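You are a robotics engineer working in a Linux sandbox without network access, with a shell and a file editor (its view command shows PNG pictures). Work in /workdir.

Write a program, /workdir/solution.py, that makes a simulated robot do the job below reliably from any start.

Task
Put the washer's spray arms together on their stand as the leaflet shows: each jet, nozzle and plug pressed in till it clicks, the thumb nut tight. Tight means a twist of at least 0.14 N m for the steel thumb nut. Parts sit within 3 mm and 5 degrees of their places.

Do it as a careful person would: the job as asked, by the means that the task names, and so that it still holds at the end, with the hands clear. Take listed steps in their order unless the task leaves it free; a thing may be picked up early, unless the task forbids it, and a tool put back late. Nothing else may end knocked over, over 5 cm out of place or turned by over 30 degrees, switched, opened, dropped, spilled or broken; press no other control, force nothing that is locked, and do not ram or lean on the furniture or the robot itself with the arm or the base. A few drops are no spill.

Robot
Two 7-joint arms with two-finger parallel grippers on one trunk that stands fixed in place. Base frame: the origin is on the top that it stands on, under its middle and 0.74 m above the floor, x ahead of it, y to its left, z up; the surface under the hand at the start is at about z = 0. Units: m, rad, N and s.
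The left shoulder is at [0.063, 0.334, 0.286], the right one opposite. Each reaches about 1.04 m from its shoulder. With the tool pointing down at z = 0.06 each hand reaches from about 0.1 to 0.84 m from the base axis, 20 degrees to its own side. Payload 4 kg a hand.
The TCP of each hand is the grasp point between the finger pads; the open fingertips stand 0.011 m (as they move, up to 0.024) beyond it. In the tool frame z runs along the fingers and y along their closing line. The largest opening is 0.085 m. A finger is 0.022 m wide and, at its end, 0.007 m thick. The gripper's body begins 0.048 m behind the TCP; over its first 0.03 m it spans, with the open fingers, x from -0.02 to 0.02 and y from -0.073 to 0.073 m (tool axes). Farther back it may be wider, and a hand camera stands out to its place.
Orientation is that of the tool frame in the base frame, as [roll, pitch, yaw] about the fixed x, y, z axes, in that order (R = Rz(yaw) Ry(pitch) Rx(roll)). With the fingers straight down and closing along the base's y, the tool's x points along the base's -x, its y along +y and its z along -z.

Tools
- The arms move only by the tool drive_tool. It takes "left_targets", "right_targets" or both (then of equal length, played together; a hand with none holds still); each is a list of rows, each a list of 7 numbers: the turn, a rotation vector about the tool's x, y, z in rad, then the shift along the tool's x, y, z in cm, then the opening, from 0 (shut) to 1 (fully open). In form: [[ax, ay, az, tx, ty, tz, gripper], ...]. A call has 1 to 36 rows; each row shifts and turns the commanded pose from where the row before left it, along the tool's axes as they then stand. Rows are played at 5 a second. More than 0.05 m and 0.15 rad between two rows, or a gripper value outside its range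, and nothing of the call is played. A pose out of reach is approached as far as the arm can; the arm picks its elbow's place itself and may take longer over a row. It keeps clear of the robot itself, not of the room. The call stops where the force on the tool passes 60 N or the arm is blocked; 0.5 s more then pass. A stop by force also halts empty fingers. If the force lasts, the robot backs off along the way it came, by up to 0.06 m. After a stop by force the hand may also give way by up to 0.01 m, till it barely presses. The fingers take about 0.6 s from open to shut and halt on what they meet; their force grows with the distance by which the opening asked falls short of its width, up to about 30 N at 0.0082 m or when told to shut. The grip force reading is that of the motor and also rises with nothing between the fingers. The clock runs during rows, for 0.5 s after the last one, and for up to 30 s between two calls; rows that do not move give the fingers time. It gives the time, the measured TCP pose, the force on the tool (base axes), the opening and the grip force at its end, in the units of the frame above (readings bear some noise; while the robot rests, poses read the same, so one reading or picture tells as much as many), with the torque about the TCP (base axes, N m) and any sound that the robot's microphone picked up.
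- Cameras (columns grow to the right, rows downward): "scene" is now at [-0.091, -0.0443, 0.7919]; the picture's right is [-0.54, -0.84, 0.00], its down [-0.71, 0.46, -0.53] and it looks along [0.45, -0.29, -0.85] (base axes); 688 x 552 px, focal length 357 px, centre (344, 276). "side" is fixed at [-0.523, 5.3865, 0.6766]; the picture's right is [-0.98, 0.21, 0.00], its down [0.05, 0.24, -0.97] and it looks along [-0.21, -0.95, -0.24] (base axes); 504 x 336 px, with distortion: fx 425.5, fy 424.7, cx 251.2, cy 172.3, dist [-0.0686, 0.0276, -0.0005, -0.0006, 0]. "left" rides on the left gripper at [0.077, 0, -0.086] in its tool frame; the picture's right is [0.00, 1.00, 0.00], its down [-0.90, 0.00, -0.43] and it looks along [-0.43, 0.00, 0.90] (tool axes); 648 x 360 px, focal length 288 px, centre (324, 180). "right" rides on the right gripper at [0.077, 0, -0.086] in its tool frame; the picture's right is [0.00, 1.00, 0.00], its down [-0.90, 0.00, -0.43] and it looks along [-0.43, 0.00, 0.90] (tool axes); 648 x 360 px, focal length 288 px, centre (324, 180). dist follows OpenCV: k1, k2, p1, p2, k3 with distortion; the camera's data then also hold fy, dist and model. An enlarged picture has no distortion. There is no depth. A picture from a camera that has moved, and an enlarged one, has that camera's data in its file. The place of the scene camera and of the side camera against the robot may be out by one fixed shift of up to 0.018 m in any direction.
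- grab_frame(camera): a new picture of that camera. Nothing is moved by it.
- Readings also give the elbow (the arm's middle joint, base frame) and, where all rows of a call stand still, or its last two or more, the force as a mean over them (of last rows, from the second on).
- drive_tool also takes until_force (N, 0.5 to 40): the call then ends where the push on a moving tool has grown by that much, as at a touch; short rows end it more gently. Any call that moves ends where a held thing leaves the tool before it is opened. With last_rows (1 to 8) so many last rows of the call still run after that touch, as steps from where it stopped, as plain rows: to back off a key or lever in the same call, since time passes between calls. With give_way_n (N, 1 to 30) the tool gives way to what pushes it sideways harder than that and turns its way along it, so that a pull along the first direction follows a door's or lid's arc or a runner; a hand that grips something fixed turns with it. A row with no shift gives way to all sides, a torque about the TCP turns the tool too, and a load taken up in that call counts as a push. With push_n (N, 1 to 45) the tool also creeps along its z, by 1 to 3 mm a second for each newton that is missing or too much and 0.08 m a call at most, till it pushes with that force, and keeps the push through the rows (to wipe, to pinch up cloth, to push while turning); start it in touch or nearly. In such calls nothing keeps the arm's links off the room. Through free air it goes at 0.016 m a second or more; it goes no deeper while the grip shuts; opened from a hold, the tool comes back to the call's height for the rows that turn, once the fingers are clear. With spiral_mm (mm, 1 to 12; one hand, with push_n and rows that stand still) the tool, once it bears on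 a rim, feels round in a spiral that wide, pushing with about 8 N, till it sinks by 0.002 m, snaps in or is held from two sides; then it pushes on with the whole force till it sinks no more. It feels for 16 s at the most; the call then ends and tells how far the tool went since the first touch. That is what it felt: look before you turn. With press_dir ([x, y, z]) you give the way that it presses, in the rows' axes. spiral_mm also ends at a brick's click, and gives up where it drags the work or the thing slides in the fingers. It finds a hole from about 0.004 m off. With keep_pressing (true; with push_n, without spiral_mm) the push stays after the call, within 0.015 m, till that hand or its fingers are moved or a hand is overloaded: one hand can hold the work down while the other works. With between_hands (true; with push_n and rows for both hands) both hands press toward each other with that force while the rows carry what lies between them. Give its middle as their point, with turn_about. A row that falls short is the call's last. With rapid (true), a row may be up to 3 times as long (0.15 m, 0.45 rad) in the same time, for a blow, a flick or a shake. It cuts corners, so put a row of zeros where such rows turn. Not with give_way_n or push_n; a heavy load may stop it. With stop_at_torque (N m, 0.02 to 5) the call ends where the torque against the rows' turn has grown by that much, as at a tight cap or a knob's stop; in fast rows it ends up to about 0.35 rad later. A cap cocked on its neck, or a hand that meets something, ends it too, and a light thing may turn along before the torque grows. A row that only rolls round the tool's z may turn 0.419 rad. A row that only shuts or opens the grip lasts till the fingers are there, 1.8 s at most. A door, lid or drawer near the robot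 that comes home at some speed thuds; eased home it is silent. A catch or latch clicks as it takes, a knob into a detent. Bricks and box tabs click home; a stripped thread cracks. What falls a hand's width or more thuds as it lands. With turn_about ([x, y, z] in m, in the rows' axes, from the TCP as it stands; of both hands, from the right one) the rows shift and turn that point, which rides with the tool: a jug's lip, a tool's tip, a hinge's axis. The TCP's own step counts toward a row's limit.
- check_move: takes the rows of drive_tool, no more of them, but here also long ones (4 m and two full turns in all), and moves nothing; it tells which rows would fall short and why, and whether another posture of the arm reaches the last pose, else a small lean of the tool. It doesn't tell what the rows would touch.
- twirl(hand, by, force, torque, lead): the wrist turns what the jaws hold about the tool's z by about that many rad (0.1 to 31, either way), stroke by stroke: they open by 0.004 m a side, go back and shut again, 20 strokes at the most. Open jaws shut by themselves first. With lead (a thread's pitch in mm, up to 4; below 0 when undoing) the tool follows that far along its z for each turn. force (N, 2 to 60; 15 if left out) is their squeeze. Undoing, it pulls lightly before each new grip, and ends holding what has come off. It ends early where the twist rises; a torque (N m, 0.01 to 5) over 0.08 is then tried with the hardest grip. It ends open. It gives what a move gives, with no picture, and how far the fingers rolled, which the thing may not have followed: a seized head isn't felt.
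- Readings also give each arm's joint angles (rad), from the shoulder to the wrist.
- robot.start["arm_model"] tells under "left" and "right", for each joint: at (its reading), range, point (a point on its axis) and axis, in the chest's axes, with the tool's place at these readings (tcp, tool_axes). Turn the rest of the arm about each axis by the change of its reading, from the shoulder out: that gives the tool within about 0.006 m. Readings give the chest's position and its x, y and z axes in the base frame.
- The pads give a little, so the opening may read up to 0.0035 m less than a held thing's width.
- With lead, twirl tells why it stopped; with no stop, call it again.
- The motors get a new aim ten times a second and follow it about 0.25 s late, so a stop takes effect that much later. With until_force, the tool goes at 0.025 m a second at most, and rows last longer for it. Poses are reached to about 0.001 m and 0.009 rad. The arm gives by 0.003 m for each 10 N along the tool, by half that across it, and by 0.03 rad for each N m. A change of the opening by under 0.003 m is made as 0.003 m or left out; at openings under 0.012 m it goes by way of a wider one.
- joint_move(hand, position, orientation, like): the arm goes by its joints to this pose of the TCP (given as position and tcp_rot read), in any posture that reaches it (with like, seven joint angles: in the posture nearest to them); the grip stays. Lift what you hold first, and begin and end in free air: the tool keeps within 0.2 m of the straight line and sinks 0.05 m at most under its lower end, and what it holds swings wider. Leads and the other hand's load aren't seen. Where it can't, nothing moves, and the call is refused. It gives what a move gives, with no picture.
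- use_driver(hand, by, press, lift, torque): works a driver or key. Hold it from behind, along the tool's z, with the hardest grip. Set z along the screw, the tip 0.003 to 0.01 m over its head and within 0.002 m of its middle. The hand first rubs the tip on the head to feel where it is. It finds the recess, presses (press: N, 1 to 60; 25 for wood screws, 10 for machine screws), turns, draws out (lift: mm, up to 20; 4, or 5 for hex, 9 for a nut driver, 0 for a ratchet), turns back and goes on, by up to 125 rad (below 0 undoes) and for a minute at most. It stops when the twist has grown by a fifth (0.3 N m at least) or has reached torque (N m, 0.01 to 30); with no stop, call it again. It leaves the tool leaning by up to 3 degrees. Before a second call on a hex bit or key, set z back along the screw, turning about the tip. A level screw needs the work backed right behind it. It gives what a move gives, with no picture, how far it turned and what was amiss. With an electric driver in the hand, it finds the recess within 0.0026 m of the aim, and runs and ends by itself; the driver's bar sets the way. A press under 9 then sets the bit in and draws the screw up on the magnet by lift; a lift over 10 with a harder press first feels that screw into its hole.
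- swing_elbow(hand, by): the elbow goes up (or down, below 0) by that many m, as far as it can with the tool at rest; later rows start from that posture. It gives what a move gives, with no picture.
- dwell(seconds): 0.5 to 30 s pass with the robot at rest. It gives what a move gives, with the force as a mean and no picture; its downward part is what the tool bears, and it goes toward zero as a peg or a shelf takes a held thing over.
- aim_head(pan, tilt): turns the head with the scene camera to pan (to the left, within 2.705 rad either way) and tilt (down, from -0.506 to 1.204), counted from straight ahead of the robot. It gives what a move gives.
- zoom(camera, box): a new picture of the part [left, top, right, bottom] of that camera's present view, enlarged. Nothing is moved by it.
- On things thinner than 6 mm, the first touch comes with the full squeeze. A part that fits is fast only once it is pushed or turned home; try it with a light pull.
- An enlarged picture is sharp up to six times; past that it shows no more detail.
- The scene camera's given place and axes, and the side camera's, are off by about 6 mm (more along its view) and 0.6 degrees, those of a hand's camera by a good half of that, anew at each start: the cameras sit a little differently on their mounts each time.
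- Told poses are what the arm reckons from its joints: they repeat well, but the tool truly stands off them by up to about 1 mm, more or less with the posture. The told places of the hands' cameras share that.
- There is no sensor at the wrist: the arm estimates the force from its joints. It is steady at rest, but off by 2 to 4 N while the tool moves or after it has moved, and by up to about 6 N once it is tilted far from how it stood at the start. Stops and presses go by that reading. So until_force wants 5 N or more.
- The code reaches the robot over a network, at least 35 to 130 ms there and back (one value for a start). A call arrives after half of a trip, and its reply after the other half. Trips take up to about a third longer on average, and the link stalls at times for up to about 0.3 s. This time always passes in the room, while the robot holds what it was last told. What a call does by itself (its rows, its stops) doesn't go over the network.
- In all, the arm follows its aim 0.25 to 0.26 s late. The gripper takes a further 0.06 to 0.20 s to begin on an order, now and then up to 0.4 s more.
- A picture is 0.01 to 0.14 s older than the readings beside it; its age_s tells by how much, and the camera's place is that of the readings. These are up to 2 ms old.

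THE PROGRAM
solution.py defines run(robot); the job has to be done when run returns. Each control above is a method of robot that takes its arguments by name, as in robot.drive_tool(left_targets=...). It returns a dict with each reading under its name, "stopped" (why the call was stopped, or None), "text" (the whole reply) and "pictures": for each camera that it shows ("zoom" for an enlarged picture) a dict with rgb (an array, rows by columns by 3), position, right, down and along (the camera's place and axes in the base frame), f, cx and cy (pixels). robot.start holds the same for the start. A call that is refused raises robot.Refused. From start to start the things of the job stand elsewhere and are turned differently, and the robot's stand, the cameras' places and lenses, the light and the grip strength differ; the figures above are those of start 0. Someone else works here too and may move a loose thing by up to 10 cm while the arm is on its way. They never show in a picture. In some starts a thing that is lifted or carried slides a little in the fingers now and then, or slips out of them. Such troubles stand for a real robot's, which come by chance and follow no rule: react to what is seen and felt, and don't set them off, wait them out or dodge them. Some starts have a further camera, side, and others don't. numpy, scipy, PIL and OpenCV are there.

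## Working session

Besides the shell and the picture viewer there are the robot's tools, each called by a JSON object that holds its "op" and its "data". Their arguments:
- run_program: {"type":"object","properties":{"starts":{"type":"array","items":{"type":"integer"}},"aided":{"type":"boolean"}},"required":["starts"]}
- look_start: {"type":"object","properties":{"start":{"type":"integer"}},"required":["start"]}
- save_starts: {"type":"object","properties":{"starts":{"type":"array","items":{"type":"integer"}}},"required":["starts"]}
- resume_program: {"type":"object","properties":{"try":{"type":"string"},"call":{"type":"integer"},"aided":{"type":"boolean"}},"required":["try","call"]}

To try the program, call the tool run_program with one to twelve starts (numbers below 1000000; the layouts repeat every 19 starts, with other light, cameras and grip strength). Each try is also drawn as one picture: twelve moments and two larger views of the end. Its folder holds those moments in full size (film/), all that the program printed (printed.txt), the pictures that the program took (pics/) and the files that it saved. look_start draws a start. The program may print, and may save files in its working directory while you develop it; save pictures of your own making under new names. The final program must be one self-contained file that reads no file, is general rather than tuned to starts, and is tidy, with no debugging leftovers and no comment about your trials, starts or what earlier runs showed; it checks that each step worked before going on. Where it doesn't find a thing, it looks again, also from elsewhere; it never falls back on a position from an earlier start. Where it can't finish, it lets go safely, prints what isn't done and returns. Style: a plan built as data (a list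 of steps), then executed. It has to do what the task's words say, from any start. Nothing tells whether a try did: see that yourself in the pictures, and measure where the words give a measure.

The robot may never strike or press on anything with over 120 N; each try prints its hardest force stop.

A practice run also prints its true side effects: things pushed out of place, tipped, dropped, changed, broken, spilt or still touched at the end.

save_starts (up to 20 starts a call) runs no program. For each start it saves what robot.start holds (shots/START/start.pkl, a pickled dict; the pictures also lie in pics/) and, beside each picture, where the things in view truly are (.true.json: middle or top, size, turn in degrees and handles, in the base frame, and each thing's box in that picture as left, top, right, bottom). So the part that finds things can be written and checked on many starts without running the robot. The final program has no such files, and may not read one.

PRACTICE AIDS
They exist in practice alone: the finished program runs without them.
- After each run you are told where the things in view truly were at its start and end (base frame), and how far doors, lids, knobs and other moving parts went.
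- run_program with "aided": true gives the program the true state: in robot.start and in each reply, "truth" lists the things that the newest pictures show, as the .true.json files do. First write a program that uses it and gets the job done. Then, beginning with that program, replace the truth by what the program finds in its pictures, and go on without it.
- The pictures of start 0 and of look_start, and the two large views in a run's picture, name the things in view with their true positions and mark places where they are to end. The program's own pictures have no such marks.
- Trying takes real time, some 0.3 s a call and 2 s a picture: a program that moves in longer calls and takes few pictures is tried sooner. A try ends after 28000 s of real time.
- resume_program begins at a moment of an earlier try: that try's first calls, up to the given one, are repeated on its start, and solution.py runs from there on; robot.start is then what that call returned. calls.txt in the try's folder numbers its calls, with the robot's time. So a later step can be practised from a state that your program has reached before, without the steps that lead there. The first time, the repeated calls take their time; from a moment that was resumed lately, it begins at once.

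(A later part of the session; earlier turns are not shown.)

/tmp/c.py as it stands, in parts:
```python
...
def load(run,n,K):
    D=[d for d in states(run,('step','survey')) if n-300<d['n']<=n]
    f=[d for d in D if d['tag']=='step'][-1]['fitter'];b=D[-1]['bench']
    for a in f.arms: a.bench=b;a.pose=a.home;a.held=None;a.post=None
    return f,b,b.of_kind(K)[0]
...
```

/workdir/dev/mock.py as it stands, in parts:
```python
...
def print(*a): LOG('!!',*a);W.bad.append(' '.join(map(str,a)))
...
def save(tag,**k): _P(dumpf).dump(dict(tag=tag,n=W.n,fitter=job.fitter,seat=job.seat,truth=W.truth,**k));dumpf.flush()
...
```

{"op": "run_program", "data": {"starts": [67,68,69,70,71,72,73]}}

```text
start 67: the program ran to its end; ended at 2941 s after 1181 calls; force stops 0; side effects: none; picture: runs/059_start67/film.png
truly, at the start (base frame, m): bearing ring middle [0.42, 0.074, 0.005], turned 164.0 degrees; wide wash arm middle [0.334, 0.15, 0.012], turned 0.0 degrees; spacer sleeve middle [0.296, -0.33, 0.011], turned 79.0 degrees; narrow rinse arm middle [0.026, -0.177, 0.008], turned 92.0 degrees; brass bush middle [0.441, -0.272, 0.004], turned -166.0 degrees; steel thumb nut middle [0.241, -0.284, 0.008], turned -84.0 degrees; red rinse nozzle middle [0.181, -0.141, 0.007], turned -37.0 degrees; red rinse nozzle middle [0.332, -0.132, 0.013], turned -173.0 degrees; red rinse nozzle middle [0.328, -0.571, 0.007], turned 12.0 degrees; red rinse nozzle middle [0.488, -0.406, 0.007], turned 22.0 degrees; blue wash jet middle [0.41, 0.396, 0.009], turned -103.0 degrees; blue wash jet middle [0.335, 0.091, 0.009], turned -64.0 degrees; blue wash jet middle [0.425, 0.345, 0.009], turned 30.0 degrees; blue wash jet middle [0.299, -0.08, 0.014], turned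 105.0 degrees; orange wash jet middle [0.16, 0.043, 0.009], turned 3.0 degrees; orange wash jet middle [0.331, 0.374, 0.009], turned 165.0 degrees
truly, at the end (base frame, m): bearing ring middle [0.324, -0.1, 0.029], turned 119.0 degrees; wide wash arm middle [0.324, -0.099, 0.046], turned -90.0 degrees; spacer sleeve middle [0.296, -0.33, 0.011], turned 79.0 degrees; narrow rinse arm middle [0.026, -0.177, 0.008], turned 92.0 degrees; brass bush middle [0.441, -0.272, 0.004], turned -166.0 degrees; steel thumb nut middle [0.241, -0.284, 0.008], turned -84.0 degrees; red rinse nozzle middle [0.209, -0.342, 0.007], turned 150.0 degrees; red rinse nozzle middle [0.333, -0.385, 0.007], turned 150.0 degrees; red rinse nozzle middle [0.328, -0.571, 0.007], turned 12.0 degrees; red rinse nozzle middle [0.488, -0.406, 0.007], turned 22.0 degrees; blue wash jet middle [0.325, -0.189, 0.055], turned 90.0 degrees; blue wash jet middle [0.324, -0.044, 0.055], turned -1.0 degrees; blue wash jet middle [0.324, -0.009, 0.055], turned -171.0 degrees; blue wash jet middle [0.325, -0.154, 0.055], turned 11.0 degrees; orange wash jet middle [0.324, 0.022, 0.055], turned -18.0 degrees; orange wash jet middle [0.327, -0.165, 0.015], turned 41.0 degrees
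fit the blue jet: the right arm was stopped: stopped (right hand): the held thing left the tool; the commanded pose is now the measured one
the blue jet has slipped from the fingers
fit the orange jet: the right arm was stopped: stopped (right hand): the held thing left the tool; the commanded pose is now the measured one
the orange jet has slipped from the fingers
fit the orange jet: no orange jet is to be seen
fit the orange jet: no orange jet is to be seen
fit the orange jet: no orange jet is to be seen
fit the orange jet: no orange jet is to be seen
fit the orange jet: no orange jet is to be seen
fit the orange jet: no orange jet is to be seen
fit the orange jet: no orange jet is to be seen
fit the orange jet: no orange jet is to be seen
fit the orange jet: no orange jet is to be seen
fit the orange jet: no orange jet is to be seen
fit the orange jet: no orange jet is to be seen
Not done: fit the orange jet; fit the black end plug; fit the black end plug; fit the spacer sleeve; fit the rinse arm; fit the red nozzle; fit the red nozzle; fit the red nozzle; fit the red nozzle; fit the brass bush; fit the thumb nut

start 68: the program ran to its end; ended at 3443 s after 1430 calls; force stops 0; side effects: none; picture: runs/059_start68/film.png
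truly, at the start (base frame, m): bearing ring middle [0.427, 0.165, 0.005], turned 24.0 degrees; wide wash arm middle [0.534, 0.065, 0.012], turned -92.0 degrees; spacer sleeve middle [0.416, -0.223, 0.011], turned -178.0 degrees; narrow rinse arm middle [0.588, -0.304, 0.008], turned 97.0 degrees; brass bush middle [0.361, -0.48, 0.004], turned -67.0 degrees; steel thumb nut middle [0.183, -0.145, 0.008], turned -6.0 degrees; red rinse nozzle middle [0.454, -0.104, 0.013], turned 106.0 degrees; red rinse nozzle middle [0.439, -0.387, 0.007], turned 140.0 degrees; red rinse nozzle middle [0.1, -0.268, 0.007], turned 165.0 degrees; red rinse nozzle middle [0.362, -0.083, 0.013], turned -166.0 degrees; blue wash jet middle [0.232, 0.072, 0.009], turned -15.0 degrees; blue wash jet middle [0.616, 0.4, 0.009], turned -152.0 degrees; blue wash jet middle [0.401, 0.49, 0.009], turned 167.0 degrees; blue wash jet middle [0.354, 0.549, 0.009], turned 143.0 degrees; orange wash jet middle [0.296, 0.254, 0.009], turned 56.0 degrees; orange wash jet middle [0.08, 0.194, 0.009], turned -18.0 degrees
truly, at the end (base frame, m): bearing ring middle [0.374, 0.0, 0.029], turned -6.0 degrees; wide wash arm middle [0.375, 0.0, 0.046], turned 90.0 degrees; spacer sleeve middle [0.374, 0.001, 0.069], turned -178.0 degrees; narrow rinse arm middle [0.373, 0.0, 0.088], turned 90.0 degrees; brass bush middle [0.361, -0.48, 0.004], turned -67.0 degrees; steel thumb nut middle [0.183, -0.145, 0.008], turned -6.0 degrees; red rinse nozzle middle [0.315, 0.0, 0.1], turned 89.0 degrees; red rinse nozzle middle [0.479, -0.001, 0.099], turned -90.0 degrees; red rinse nozzle middle [0.081, -0.279, 0.007], turned -78.0 degrees; red rinse nozzle middle [0.431, 0.0, 0.099], turned -167.0 degrees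; blue wash jet middle [0.374, -0.09, 0.055], turned 146.0 degrees; blue wash jet middle [0.375, -0.054, 0.055], turned -67.0 degrees; blue wash jet middle [0.375, 0.091, 0.055], turned 59.0 degrees; blue wash jet middle [0.375, 0.056, 0.055], turned 76.0 degrees; orange wash jet middle [0.375, 0.122, 0.054], turned 136.0 degrees; orange wash jet middle [0.374, -0.122, 0.054], turned 159.0 degrees
fit the red nozzle: the fingers did not close on the red nozzle
fit the red nozzle: there is no way to take the red nozzle
fit the red nozzle: there is no way to take the red nozzle
fit the red nozzle: there is no way to take the red nozzle
fit the red nozzle: there is no way to take the red nozzle
fit the red nozzle: there is no way to take the red nozzle
fit the red nozzle: there is no way to take the red nozzle
fit the red nozzle: there is no way to take the red nozzle
fit the red nozzle: there is no way to take the red nozzle
fit the red nozzle: there is no way to take the red nozzle
fit the red nozzle: there is no way to take the red nozzle
fit the red nozzle: there is no way to take the red nozzle
Not done: fit the red nozzle; fit the brass bush; fit the thumb nut

start 69: the program ran to its end; ended at 1673 s after 1013 calls; force stops 0; side effects: none; picture: runs/059_start69/film.png
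truly, at the start (base frame, m): bearing ring middle [0.487, 0.357, 0.005], turned -132.0 degrees; wide wash arm middle [0.244, 0.168, 0.012], turned -3.0 degrees; spacer sleeve middle [0.373, -0.294, 0.011], turned -155.0 degrees; narrow rinse arm middle [0.17, -0.573, 0.008], turned -74.0 degrees; brass bush middle [0.488, -0.482, 0.004], turned 64.0 degrees; red rinse nozzle middle [0.346, -0.406, 0.007], turned -61.0 degrees; red rinse nozzle middle [0.363, -0.213, 0.013], turned 130.0 degrees; blue wash jet middle [0.457, 0.22, 0.009], turned 57.0 degrees; blue wash jet middle [0.418, 0.288, 0.009], turned 91.0 degrees; blue wash jet middle [0.417, 0.095, 0.009], turned -67.0 degrees; orange wash jet middle [0.366, -0.112, 0.015], turned 87.0 degrees; black end plug middle [0.467, 0.285, 0.009], turned -103.0 degrees; leaflet middle [0.576, -0.174, 0.133], turned -94.0 degrees; nozzle board middle [0.239, -0.455, 0.007], turned -90.0 degrees; jet board middle [0.279, 0.27, 0.007], turned -90.0 degrees
truly, at the end (base frame, m): bearing ring middle [0.324, -0.1, 0.029], turned -57.0 degrees; wide wash arm middle [0.324, -0.1, 0.046], turned -90.0 degrees; spacer sleeve middle [0.324, -0.1, 0.069], turned -156.0 degrees; narrow rinse arm middle [0.323, -0.099, 0.088], turned -90.0 degrees; brass bush middle [0.324, -0.099, 0.1], turned 63.0 degrees; steel thumb nut middle [0.324, -0.1, 0.112], turned -168.0 degrees; red rinse nozzle middle [0.429, -0.099, 0.099], turned 84.0 degrees; red rinse nozzle middle [0.265, -0.099, 0.099], turned -103.0 degrees; red rinse nozzle middle [0.381, -0.099, 0.099], turned 100.0 degrees; blue wash jet middle [0.324, -0.155, 0.055], turned 15.0 degrees; blue wash jet middle [0.324, -0.045, 0.055], turned 61.0 degrees; blue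 wash jet middle [0.324, -0.01, 0.055], turned -1.0 degrees; blue wash jet middle [0.324, -0.19, 0.055], turned 47.0 degrees; orange wash jet middle [0.325, -0.222, 0.055], turned -63.0 degrees; black end plug middle [0.325, -0.254, 0.054], turned -48.0 degrees; scrap tray middle [0.224, 0.655, 0.013], turned -90.0 degrees
keep the spacer sleeve within reach: there is no way to take the spacer sleeve
The spray arms are put together.

start 70: the program ran to its end; ended at 1849 s after 1150 calls; force stops 0; side effects: none; picture: runs/059_start70/film.png
truly, at the start (base frame, m): bearing ring middle [0.54, 0.055, 0.005], turned 102.0 degrees; wide wash arm middle [0.262, -0.023, 0.012], turned 176.0 degrees; spacer sleeve middle [0.413, -0.66, 0.011], turned -74.0 degrees; narrow rinse arm middle [0.425, -0.517, 0.008], turned -89.0 degrees; brass bush middle [0.354, -0.43, 0.004], turned -122.0 degrees; steel thumb nut middle [0.163, -0.383, 0.008], turned -49.0 degrees; red rinse nozzle middle [0.195, -0.292, 0.007], turned 162.0 degrees; blue wash jet middle [0.222, -0.107, 0.009], turned -38.0 degrees; blue wash jet middle [0.499, 0.232, 0.009], turned 127.0 degrees; blue wash jet middle [0.249, 0.216, 0.009], turned -73.0 degrees; blue wash jet middle [0.173, -0.229, 0.009], turned 119.0 degrees; orange wash jet middle [0.169, 0.135, 0.009], turned 40.0 degrees; orange wash jet middle [0.516, -0.105, 0.009], turned 102.0 degrees; black end plug middle [0.54, -0.005, 0.009], turned -157.0 degrees; black end plug middle [0.319, -0.084, 0.009], turned -160.0 degrees; leaflet middle [0.669, -0.261, 0.133], turned -93.0 degrees
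truly, at the end (base frame, m): bearing ring middle [0.373, -0.25, 0.029], turned 12.0 degrees; wide wash arm middle [0.374, -0.249, 0.046], turned -90.0 degrees; spacer sleeve middle [0.374, -0.251, 0.069], turned -59.0 degrees; narrow rinse arm middle [0.373, -0.249, 0.088], turned -90.0 degrees; brass bush middle [0.374, -0.25, 0.1], turned -166.0 degrees; steel thumb nut middle [0.374, -0.25, 0.112], turned -47.0 degrees; red rinse nozzle middle [0.267, -0.249, 0.099], turned 26.0 degrees; red rinse nozzle middle [0.315, -0.249, 0.099], turned 64.0 degrees; red rinse nozzle middle [0.479, -0.249, 0.099], turned 42.0 degrees; red rinse nozzle middle [0.431, -0.249, 0.099], turned -65.0 degrees; blue wash jet middle [0.373, -0.339, 0.055], turned -29.0 degrees; blue wash jet middle [0.374, -0.194, 0.055], turned 121.0 degrees; blue wash jet middle [0.374, -0.304, 0.055], turned 131.0 degrees; blue wash jet middle [0.375, -0.159, 0.055], turned 67.0 degrees; orange wash jet middle [0.373, -0.371, 0.055], turned 105.0 degrees; orange wash jet middle [0.375, -0.127, 0.056], turned 73.0 degrees
fit the black end plug: the black end plug has keeled over
The spray arms are put together.

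start 71: the program ran to its end; ended at 3181 s after 1338 calls; force stops 0; side effects: none; picture: runs/059_start71/film.png
truly, at the start (base frame, m): bearing ring middle [0.486, 0.083, 0.005], turned -167.0 degrees; wide wash arm middle [0.4, -0.105, 0.012], turned 0.0 degrees; spacer sleeve middle [0.365, -0.877, 0.011], turned 169.0 degrees; narrow rinse arm middle [0.486, -0.631, 0.008], turned -94.0 degrees; brass bush middle [0.431, -0.747, 0.004], turned -26.0 degrees; red rinse nozzle middle [0.358, -0.392, 0.013], turned -91.0 degrees; red rinse nozzle middle [0.435, -0.725, 0.007], turned 69.0 degrees; red rinse nozzle middle [0.598, -0.74, 0.007], turned 10.0 degrees; blue wash jet middle [0.174, 0.049, 0.009], turned 145.0 degrees; blue wash jet middle [0.229, -0.292, 0.009], turned 87.0 degrees; blue wash jet middle [0.148, 0.116, 0.009], turned -150.0 degrees; blue wash jet middle [0.061, -0.064, 0.009], turned 90.0 degrees; orange wash jet middle [0.397, -0.156, 0.009], turned -74.0 degrees; orange wash jet middle [0.347, 0.101, 0.009], turned -40.0 degrees; black end plug middle [0.052, -0.249, 0.009], turned -83.0 degrees; black end plug middle [0.461, -0.165, 0.009], turned -148.0 degrees
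truly, at the end (base frame, m): bearing ring middle [0.374, -0.35, 0.029], turned -173.0 degrees; wide wash arm middle [0.374, -0.349, 0.046], turned -90.0 degrees; spacer sleeve middle [0.374, -0.351, 0.069], turned 166.0 degrees; narrow rinse arm middle [0.429, -0.542, 0.012], turned -105.0 degrees; brass bush middle [0.431, -0.747, 0.004], turned -26.0 degrees; steel thumb nut middle [0.222, -0.612, 0.008], turned -101.0 degrees; red rinse nozzle middle [0.138, -0.551, 0.007], turned 150.0 degrees; red rinse nozzle middle [0.147, -0.672, 0.007], turned -7.0 degrees; blue wash jet middle [0.373, -0.439, 0.055], turned 77.0 degrees; blue wash jet middle [0.373, -0.404, 0.055], turned 11.0 degrees; blue wash jet middle [0.374, -0.295, 0.056], turned 91.0 degrees; blue wash jet middle [0.374, -0.259, 0.054], turned 158.0 degrees; orange wash jet middle [0.374, -0.227, 0.054], turned 14.0 degrees; orange wash jet middle [0.373, -0.471, 0.055], turned -25.0 degrees; black end plug middle [0.373, -0.503, 0.054], turned 135.0 degrees; black end plug middle [0.375, -0.195, 0.054], turned 76.0 degrees
fit the bearing ring: the right arm was stopped: stopped (right hand): the held thing left the tool; the commanded pose is now the measured one
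the bearing ring has slipped from the fingers
fit the blue jet: the right arm was stopped: stopped (right hand): the held thing left the tool; the commanded pose is now the measured one
the blue jet has slipped from the fingers
fit the rinse arm: the right arm was stopped: stopped (right hand): the held thing left the tool; the commanded pose is now the measured one
the rinse arm has slipped from the fingers
fit the rinse arm: no rinse arm is to be seen
fit the rinse arm: no rinse arm is to be seen
fit the rinse arm: no rinse arm is to be seen
fit the rinse arm: no rinse arm is to be seen
fit the rinse arm: no rinse arm is to be seen
fit the rinse arm: no rinse arm is to be seen
fit the rinse arm: no rinse arm is to be seen
fit the rinse arm: no rinse arm is to be seen
fit the rinse arm: no rinse arm is to be seen
fit the rinse arm: no rinse arm is to be seen
fit the rinse arm: no rinse arm is to be seen
Not done: fit the rinse arm; fit the red nozzle; fit the red nozzle; fit the red nozzle; fit the red nozzle; fit the brass bush; fit the thumb nut

start 72: the program ran to its end; ended at 1554 s after 990 calls; force stops 0; side effects: none; picture: runs/059_start72/film.png
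truly, at the start (base frame, m): bearing ring middle [0.598, 0.273, 0.005], turned -51.0 degrees; wide wash arm middle [0.277, 0.205, 0.012], turned 5.0 degrees; spacer sleeve middle [0.544, -0.303, 0.011], turned 86.0 degrees; narrow rinse arm middle [0.361, -0.3, 0.008], turned -93.0 degrees; brass bush middle [0.167, -0.313, 0.004], turned 34.0 degrees; steel thumb nut middle [0.248, -0.505, 0.008], turned -79.0 degrees; red rinse nozzle middle [0.408, -0.459, 0.007], turned -78.0 degrees; red rinse nozzle middle [0.154, -0.131, 0.007], turned -56.0 degrees; red rinse nozzle middle [0.242, -0.211, 0.007], turned -25.0 degrees; red rinse nozzle middle [0.54, -0.18, 0.007], turned -156.0 degrees; blue wash jet middle [0.501, 0.28, 0.009], turned -165.0 degrees; blue wash jet middle [0.424, 0.038, 0.015], turned 24.0 degrees; blue wash jet middle [0.339, -0.004, 0.015], turned 8.0 degrees; blue wash jet middle [0.527, -0.022, 0.009], turned 175.0 degrees; orange wash jet middle [0.142, 0.29, 0.009], turned 178.0 degrees; orange wash jet middle [0.487, 0.212, 0.009], turned -34.0 degrees
truly, at the end (base frame, m): bearing ring middle [0.374, -0.05, 0.029], turned -80.0 degrees; wide wash arm middle [0.374, -0.05, 0.046], turned 90.0 degrees; spacer sleeve middle [0.374, -0.05, 0.069], turned 86.0 degrees; narrow rinse arm middle [0.373, -0.05, 0.088], turned -90.0 degrees; brass bush middle [0.375, -0.05, 0.1], turned 35.0 degrees; steel thumb nut middle [0.374, -0.05, 0.112], turned -122.0 degrees; red rinse nozzle middle [0.431, -0.05, 0.099], turned -106.0 degrees; red rinse nozzle middle [0.479, -0.05, 0.099], turned 57.0 degrees; red rinse nozzle middle [0.315, -0.05, 0.099], turned -120.0 degrees; red rinse nozzle middle [0.267, -0.05, 0.099], turned 71.0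 degrees; blue wash jet middle [0.374, 0.04, 0.055], turned 133.0 degrees; blue wash jet middle [0.374, -0.14, 0.055], turned -63.0 degrees; blue wash jet middle [0.374, 0.005, 0.055], turned -35.0 degrees; blue wash jet middle [0.374, -0.105, 0.055], turned 30.0 degrees; orange wash jet middle [0.374, 0.072, 0.055], turned 166.0 degrees; orange wash jet middle [0.374, -0.172, 0.055], turned -31.0 degrees
The spray arms are put together.

start 73: the program ran to its end; ended at 1629 s after 969 calls; force stops 0; side effects: none; picture: runs/059_start73/film.png
truly, at the start (base frame, m): bearing ring middle [0.109, 0.235, 0.005], turned -45.0 degrees; wide wash arm middle [0.172, -0.111, 0.012], turned 83.0 degrees; spacer sleeve middle [0.542, -0.199, 0.011], turned -29.0 degrees; narrow rinse arm middle [0.269, -0.374, 0.008], turned -115.0 degrees; brass bush middle [0.379, -0.524, 0.004], turned 14.0 degrees; steel thumb nut middle [0.593, -0.486, 0.008], turned -99.0 degrees; red rinse nozzle middle [0.436, -0.348, 0.007], turned 110.0 degrees; red rinse nozzle middle [0.423, -0.284, 0.013], turned 12.0 degrees; red rinse nozzle middle [0.549, -0.282, 0.007], turned -1.0 degrees; red rinse nozzle middle [0.481, -0.393, 0.007], turned -113.0 degrees; blue wash jet middle [0.416, 0.323, 0.009], turned -68.0 degrees; blue wash jet middle [0.147, 0.093, 0.009], turned 125.0 degrees; blue wash jet middle [0.671, 0.124, 0.009], turned 68.0 degrees; blue wash jet middle [0.521, -0.04, 0.009], turned 134.0 degrees; orange wash jet middle [0.336, -0.227, 0.015], turned -12.0 degrees; orange wash jet middle [0.431, 0.125, 0.009], turned 105.0 degrees
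truly, at the end (base frame, m): wide wash arm middle [0.374, -0.149, 0.046], turned 90.0 degrees; spacer sleeve middle [0.374, -0.15, 0.069], turned 119.0 degrees; narrow rinse arm middle [0.373, -0.15, 0.088], turned -90.0 degrees; brass bush middle [0.374, -0.149, 0.1], turned 29.0 degrees; steel thumb nut middle [0.374, -0.15, 0.112], turned -92.0 degrees; red rinse nozzle middle [0.479, -0.149, 0.099], turned 18.0 degrees; red rinse nozzle middle [0.315, -0.15, 0.099], turned 14.0 degrees; red rinse nozzle middle [0.431, -0.149, 0.099], turned -88.0 degrees; blue wash jet middle [0.375, -0.204, 0.055], turned -9.0 degrees; blue wash jet middle [0.375, -0.239, 0.054], turned 147.0 degrees; blue wash jet middle [0.374, -0.059, 0.055], turned 94.0 degrees; blue wash jet middle [0.374, -0.094, 0.055], turned 111.0 degrees; orange wash jet middle [0.375, -0.271, 0.054], turned 47.0 degrees; orange wash jet middle [0.374, -0.027, 0.055], turned 74.0 degrees; black end plug middle [0.375, -0.303, 0.054], turned 75.0 degrees; black end plug middle [0.374, 0.005, 0.054], turned -58.0 degrees
fit the spacer sleeve: the right arm was stopped: stopped (right hand): the held thing left the tool; the commanded pose is now the measured one
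the spacer sleeve has slipped from the fingers
The spray arms are put together.
```

```bash
cd /workdir && cat > /tmp/e2.py <<'P'
import glob,cv2,json,numpy as np
from PIL import Image
T={67:(0.327,-0.165,0.015),68:(0.081,-0.279,0.007),71:(0.429,-0.542,0.012)}
rows=[]
for s,p in T.items():
    fs=sorted(glob.glob(f'runs/059_start{s}/pics/*_zoom.png'),key=lambda f:int(f.split('/')[-1].split('_')[0]))
    c=[]
    for k,f in enumerate(fs):
        j=json.load(open(f[:-4]+'.json'))
        if k==0 and s==67: print(j.keys())
        d=np.array(p)-j['position'];z=d@j['along'];u=j['cx']+j['f']*(d@j['right'])/z;v=j['cy']+j['f']*(d@j['down'])/z
        if z>0 and 40<u<2*j.get('width',648)/2-40 and 30<v<330: c.append((k,f,u,v,np.degrees(np.arccos(-d[2]/np.linalg.norm(d))),np.linalg.norm(d)))
    c=[x for x in c if x[0]>len(fs)*.3]
    print(s,len(fs),[(x[0],round(x[4]),round(x[5]*100)) for x in c][:60])
    pick=sorted(c,key=lambda x:-x[4])[:2]+sorted(c,key=lambda x:x[5])[:1]+c[-1:]
    ims=[]
    for k,f,u,v,a,r in pick:
        im=np.array(Image.open(f).convert('RGB'));im=np.clip(im*1.3,0,255).astype(np.uint8)
        cv2.circle(im,(int(u),int(v)),30,(0,255,0),1);im=cv2.resize(im,(480,270));cv2.putText(im,'%d pic %d a%.0f'%(s,k,a),(5,20),0,.6,(0,255,0),2);ims.append(im)
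    rows.append(np.hstack(ims))
Image.fromarray(np.vstack(rows)).save('pics/m.png')
P
python3 /tmp/e2.py
```

```text
dict_keys(['position', 'right', 'down', 'along', 'f', 'cx', 'cy', 'age_s'])
67 402 [(125, 37, 33), (152, 19, 34), (153, 19, 34), (180, 14, 42), (196, 33, 48), (204, 40, 31), (205, 40, 31), (208, 63, 52), (224, 46, 34), (236, 22, 29), (278, 39, 40), (301, 52, 51), (312, 17, 42), (326, 28, 46), (332, 39, 52), (338, 34, 28), (339, 34, 28), (347, 42, 31), (372, 42, 36), (392, 34, 32), (400, 38, 33)]
68 410 [(131, 21, 44), (140, 58, 45), (162, 41, 32), (177, 42, 36), (184, 27, 31), (215, 45, 45), (219, 39, 41), (220, 37, 40), (236, 28, 47), (250, 22, 44), (260, 57, 44), (272, 59, 48), (332, 42, 44), (342, 31, 38), (357, 38, 52), (367, 29, 47), (383, 56, 43), (402, 58, 45)]
71 430 [(149, 24, 29), (188, 38, 40), (198, 26, 35), (207, 34, 38), (212, 9, 41), (213, 9, 41), (220, 20, 43), (234, 41, 54), (241, 37, 30), (249, 67, 60), (254, 64, 54), (264, 22, 29), (299, 23, 29), (318, 29, 36), (337, 29, 36), (350, 7, 41), (351, 7, 41), (380, 44, 33), (381, 44, 33), (386, 66, 58), (390, 31, 31), (414, 39, 35)]
```

View /workdir/pics/m.png

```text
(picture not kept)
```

```bash
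cd /workdir && cat src/60_arm.py | sed -n 1,215p; cat dev/exp_flip.py | head -60
```

```text
# ---------------------------------------------------------------- one arm

FRAME = np.array([648.0, 360.0])
FOCAL_LENGTH = 288.0


class Setback(Exception):
    """A step did not work this time."""


class Refusal(Setback):
    """The robot did not take a call."""


class Arm:
    """One arm with its hand and camera: plans its ways, drives it and keeps its readings."""

    post = None  # the pose in which the arm holds the work down for the other one

    def __init__(self, robot, side, readings):
        self.robot, self.side, self.readings = robot, side, readings
        chest = Pose(readings["chest position"], np.transpose(readings["chest axes"]))
        self.chain = Chain(readings["arm_model"][side], chest)
        self.foot = drum(Pose((*self.chain.points[0][:2], 0.0)), 0.047, 0.0, self.chain.shoulder[2] + 0.06, 0.011)
        self.mount, self.is_calibrated = CAMERA_MOUNT, False
        self.pose = self.measured()  # where the tool is taken to be: the rows of a move start from there
        self.grip = self.opening = self.width
        self.held = None
        self.clicks = 0
        self.bench = self.other = self.home = None

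    # readings

    def reading(self, name):
        return self.readings[f"{self.side}_{name}"]

    def measured(self):
        return Pose(self.reading("position"), Rotation.from_euler("xyz", self.reading("tcp_rot")).as_matrix())

    @property
    def joints(self):
        return np.array(self.reading("joint angles"))

    @property
    def width(self):
        return self.reading("gripper_width")

    @property
    def force(self):
        return np.array(self.reading("force"))

    def call(self, control, **arguments):
        try:
            reply = getattr(self.robot, control)(**arguments)
        except self.robot.Refused as refusal:
            raise Refusal(f"{control} was refused: {refusal}") from refusal
        self.readings.update((key, value) for key, value in reply.items() if key != "pictures")
        self.clicks += bool(re.search("heard:.*(snap|click)", reply["text"]))
        return reply

    # pictures

    def picture(self, box):
        return self.call("zoom", camera=self.side, box=[float(edge) for edge in box])["pictures"]["zoom"]

    def calibrate(self):
        """Find the camera's true place on the hand from the finger pads, wide open and half open."""
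        pictures = []
        for opening, box in ((WIDEST, (130, 190, 518, 360)), (0.04, (216, 185, 432, 305))):
            self.set_grip(opening)
            pictures.append((self.picture(box), self.width))
        mount, support = camera_mount(pictures)
        if support > 0.75:
            self.mount, self.is_calibrated = mount, True

    def screen(self):
        """What the robot and its load hide from this hand's camera."""
        hand = finger_solids(self.width) + palm_solids(self.width) + (self.held.solids() if self.held else [])
        return Solids(moved(hand, self.pose) + self.link_solids() + [self.foot, self.other.foot] + self.other.body())

    def look(self, box):
        """An enlarged view, placed by the tool's reading, which is truer than the camera's told place."""
        picture, tool = self.picture(box), self.measured()
        self.pose = Pose(tool.p, self.pose.R)
        return View(picture, tool * self.mount, self.screen())

    def frame_pixels(self, pose, points):
        """Where points show in the camera's whole picture with the tool at a pose."""
        local = (pose * self.mount).into(points)
        return FRAME / 2 + FOCAL_LENGTH * local[:, :2] / np.maximum(local[:, 2:], 1e-3)

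    def look_at(self, points, border):
        """An enlarged view of the points and of a border round them."""
        points = np.reshape(points, (-1, 3))
        around = (points[:, None] + border * np.vstack([self.pose.R.T, -self.pose.R.T])).reshape(-1, 3)
        pixels = np.clip(self.frame_pixels(self.pose, around), 0.0, FRAME)
        size = FRAME * np.clip((np.ptp(pixels, axis=0) / FRAME).max(), 1 / 6, 1.0)
        corner = np.clip((pixels.min(0) + pixels.max(0) - size) / 2, 0.0, FRAME - size)
        return self.look((*corner, *(corner + size)))

    # room

    def link_solids(self, pose=None):
        """The arm's links as they stand, or as they would with the tool at a pose."""
        links = self.chain.links(self.joints if pose is None else self.chain.posture(pose))[1]
        return [rod(a - 0.03 * unit(b - a), b + 0.03 * unit(b - a), radius) for a, b, radius in links]

    def body(self, pose=None, opening=None):
        """The hand and the links as they stand, or as they would at a pose and an opening."""
        opening = self.width if opening is None else opening
        hand = finger_solids(opening) + palm_solids(opening) + wrist_solids()
        return moved(hand, pose or self.pose) + self.link_solids(pose)

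    def resting_body(self):
        """The hand and the links as they stand while the other arm works."""
        return self.body(self.post or self.home)

    def obstacles(self, other_body, extra=()):
        """What the hand, and what the arm's links, have to keep off."""
        shared = self.bench.solids() + list(extra) + [self.other.foot] + moved(other_body, Pose(), 0.015)
        return Solids(shared + [self.foot]), Solids(shared)

    def router(self, extra=()):
        return Router(self.chain, self.opening, self.held, *self.obstacles(self.other.body(), extra))

    def ease(self, pose, solids):
        """How far the joints are from their ends at a pose, in rad; below zero where the arm cannot take it."""
        joints = self.chain.posture(pose)
        slack = self.chain.slack(joints)
        if slack > 0 and solids.clearance(*link_balls(self.chain.links(joints)[1])) < 0.012:
            return -1.0
        return slack

    # motion

    def rows(self, poses):
        rows, last = [], self.pose
        for pose in poses:
            step = last.inverse() * pose
            rows.append([float(x) for x in (*turn_of(step.R), *(100 * step.p), min(1.0, self.grip / WIDEST))])
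            last = pose
        return rows

    def drive(self, poses, **options):
        """Play poses as rows. Tells why the arm stopped short, or None."""
        for first in range(0, len(poses), 36):
            some = poses[first:first + 36]
            reply = self.call("drive_tool", **{f"{self.side}_targets": self.rows(some)}, **options)
            self.pose = some[-1]
            stopped = reply["stopped"] or ("out of reach" if "out of reach" in reply["text"] else None)
            if stopped:
                self.resume()
                return stopped
        return None

    def resume(self):
        """Take up the tool's pose after a call that ended somewhere else than its rows."""
        measured = self.measured()
        self.pose = Pose(measured.p, measured.R if self.pose.apart(measured)[1] > 0.012 else self.pose.R)

    def move(self, poses):
        stopped = self.drive(poses)
        if stopped:
            raise Setback(f"the {self.side} arm was stopped: {stopped}")

    def slide(self, goal, step=0.045):
        self.move(straight(self.pose, goal, step))

    def feel(self, goal, force, step=0.004):
        """Go straight to a goal, or as far as to a touch. Tells how far short of the goal the tool is."""
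        self.drive(straight(self.pose, goal, step), until_force=force)
        return float(np.linalg.norm(self.measured().p - goal.p))

    def bear_down(self, point, course, steering):
        """Push a point of the tool down step by step, and yield how far it has sunk and the force that it meets.
        `course` tells from the way gone under load, and from the load, how far aside the point is to be; what the arm
        yields sideways is made up for, and `steering` is the share of a miss that each step corrects."""
        start, origin, rest = self.pose, self.measured().out(point), self.force[2]
        give, trim = self.chain.give(self.joints, point)[:, 2], np.zeros(3)
        down = touch = 0.0
        while down < 0.06:
            gone, load = self.measured().out(point) - origin, max(self.force[2] - rest, 0.0)
            yield -gone[2], load
            touch = gone[2] if load < 2 else touch
            aside = course(touch - gone[2], load)
            trim = np.clip(trim + steering * (aside - gone) * (load > 2), -0.003, 0.003)
            down += 0.001 + 1.5 * give[2] * (load > 1.5)
            self.slide(start.shifted((aside + trim - give * load) * LEVEL - down * UP))

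    @contextlib.contextmanager
    def under_load(self):
        """While the arm yields to a load, take the tool to be where it is measured, not where it is told to be."""
        told, self.pose = self.pose, Pose(self.measured().p, self.pose.R)
        try:
            yield
        finally:
            self.pose = told

        self.grip = opening
        self.move([self.pose])
        self.opening = max(self.width, opening)

    def lift(self, way):
        """Lift a part that has just been taken; where something overhangs it, draw it out first."""
        router, start = self.router(), self.pose.raised(0.002)

        def gaps(pose):
            return router.for_hand.distances(pose.out(self.held.points)).min(0)

        def is_free(out, margin):
            poses = straight(start, out, 0.006) + straight(out, out.shifted(2 * way), 0.006)
            least = np.minimum(gaps(start) - 0.001, margin)
            return (all(router.gap(pose) > -0.001 and np.all(gaps(pose) > least) for pose in poses)
                    and self.ease(out, router.for_links) > 0.03)
# experiment: drop the nut upside down, forget it, find it and take it
def _snap(arm, thing, tag):
    v = arm.look_at(thing.points, 0.03); LOG('SNAP', tag, _G.pic, true_of(thing.kind, centre(thing.kind, thing.pose)))
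def _flip(job):
    f = job.fitter; b = f.bench; seat = job.seat = next(s for s in job.seats.values() if s.kind is NUT)
    f.recover(seat)
    B = [(c, t) for c, t in f.planner().berths(seat, b.of_kind(NUT)[0].middle) if t.axis[2] > 0]
    if b.of_kind(NUT)[0].axis[2] > 0:
        arm = f.fetch(lambda: f.planner().best(f.planner().picks(b.of_kind(NUT)[0], lambda t, l: upright_grasps(t, l, (-0.85,)))), 'nut')
        def moves():
            for c, t in B:
                for yaw in YAWS:
                    p = Pose(t.middle, tool_axes(yaw, 1.32)).at_height(0.042)
                    yield Move(c, arm, p, p.raised(0.03), 0.04, (), t)
        m = f.reach(lambda: f.planner().best(moves()), 'drop')
        arm.feel(m.pose, TOUCH); arm.held = None; arm.set_grip(0.05); arm.slide(m.hover)
        job.scout.search(NUT, 1, m.thing.middle)
    LOG('SEEN', [(x.merit, x.axis) for x in b.of_kind(NUT)], true_of(NUT, m.thing.middle))
    arm = f.take(seat); LOG('TAKEN'); f.lay_down(arm, B); _snap(arm, b.loose[-1], 'snap')
PLAN[2:] = [Step('flip', _flip, (), 1, False), Step('flip', _flip, (), 1, False)]
```

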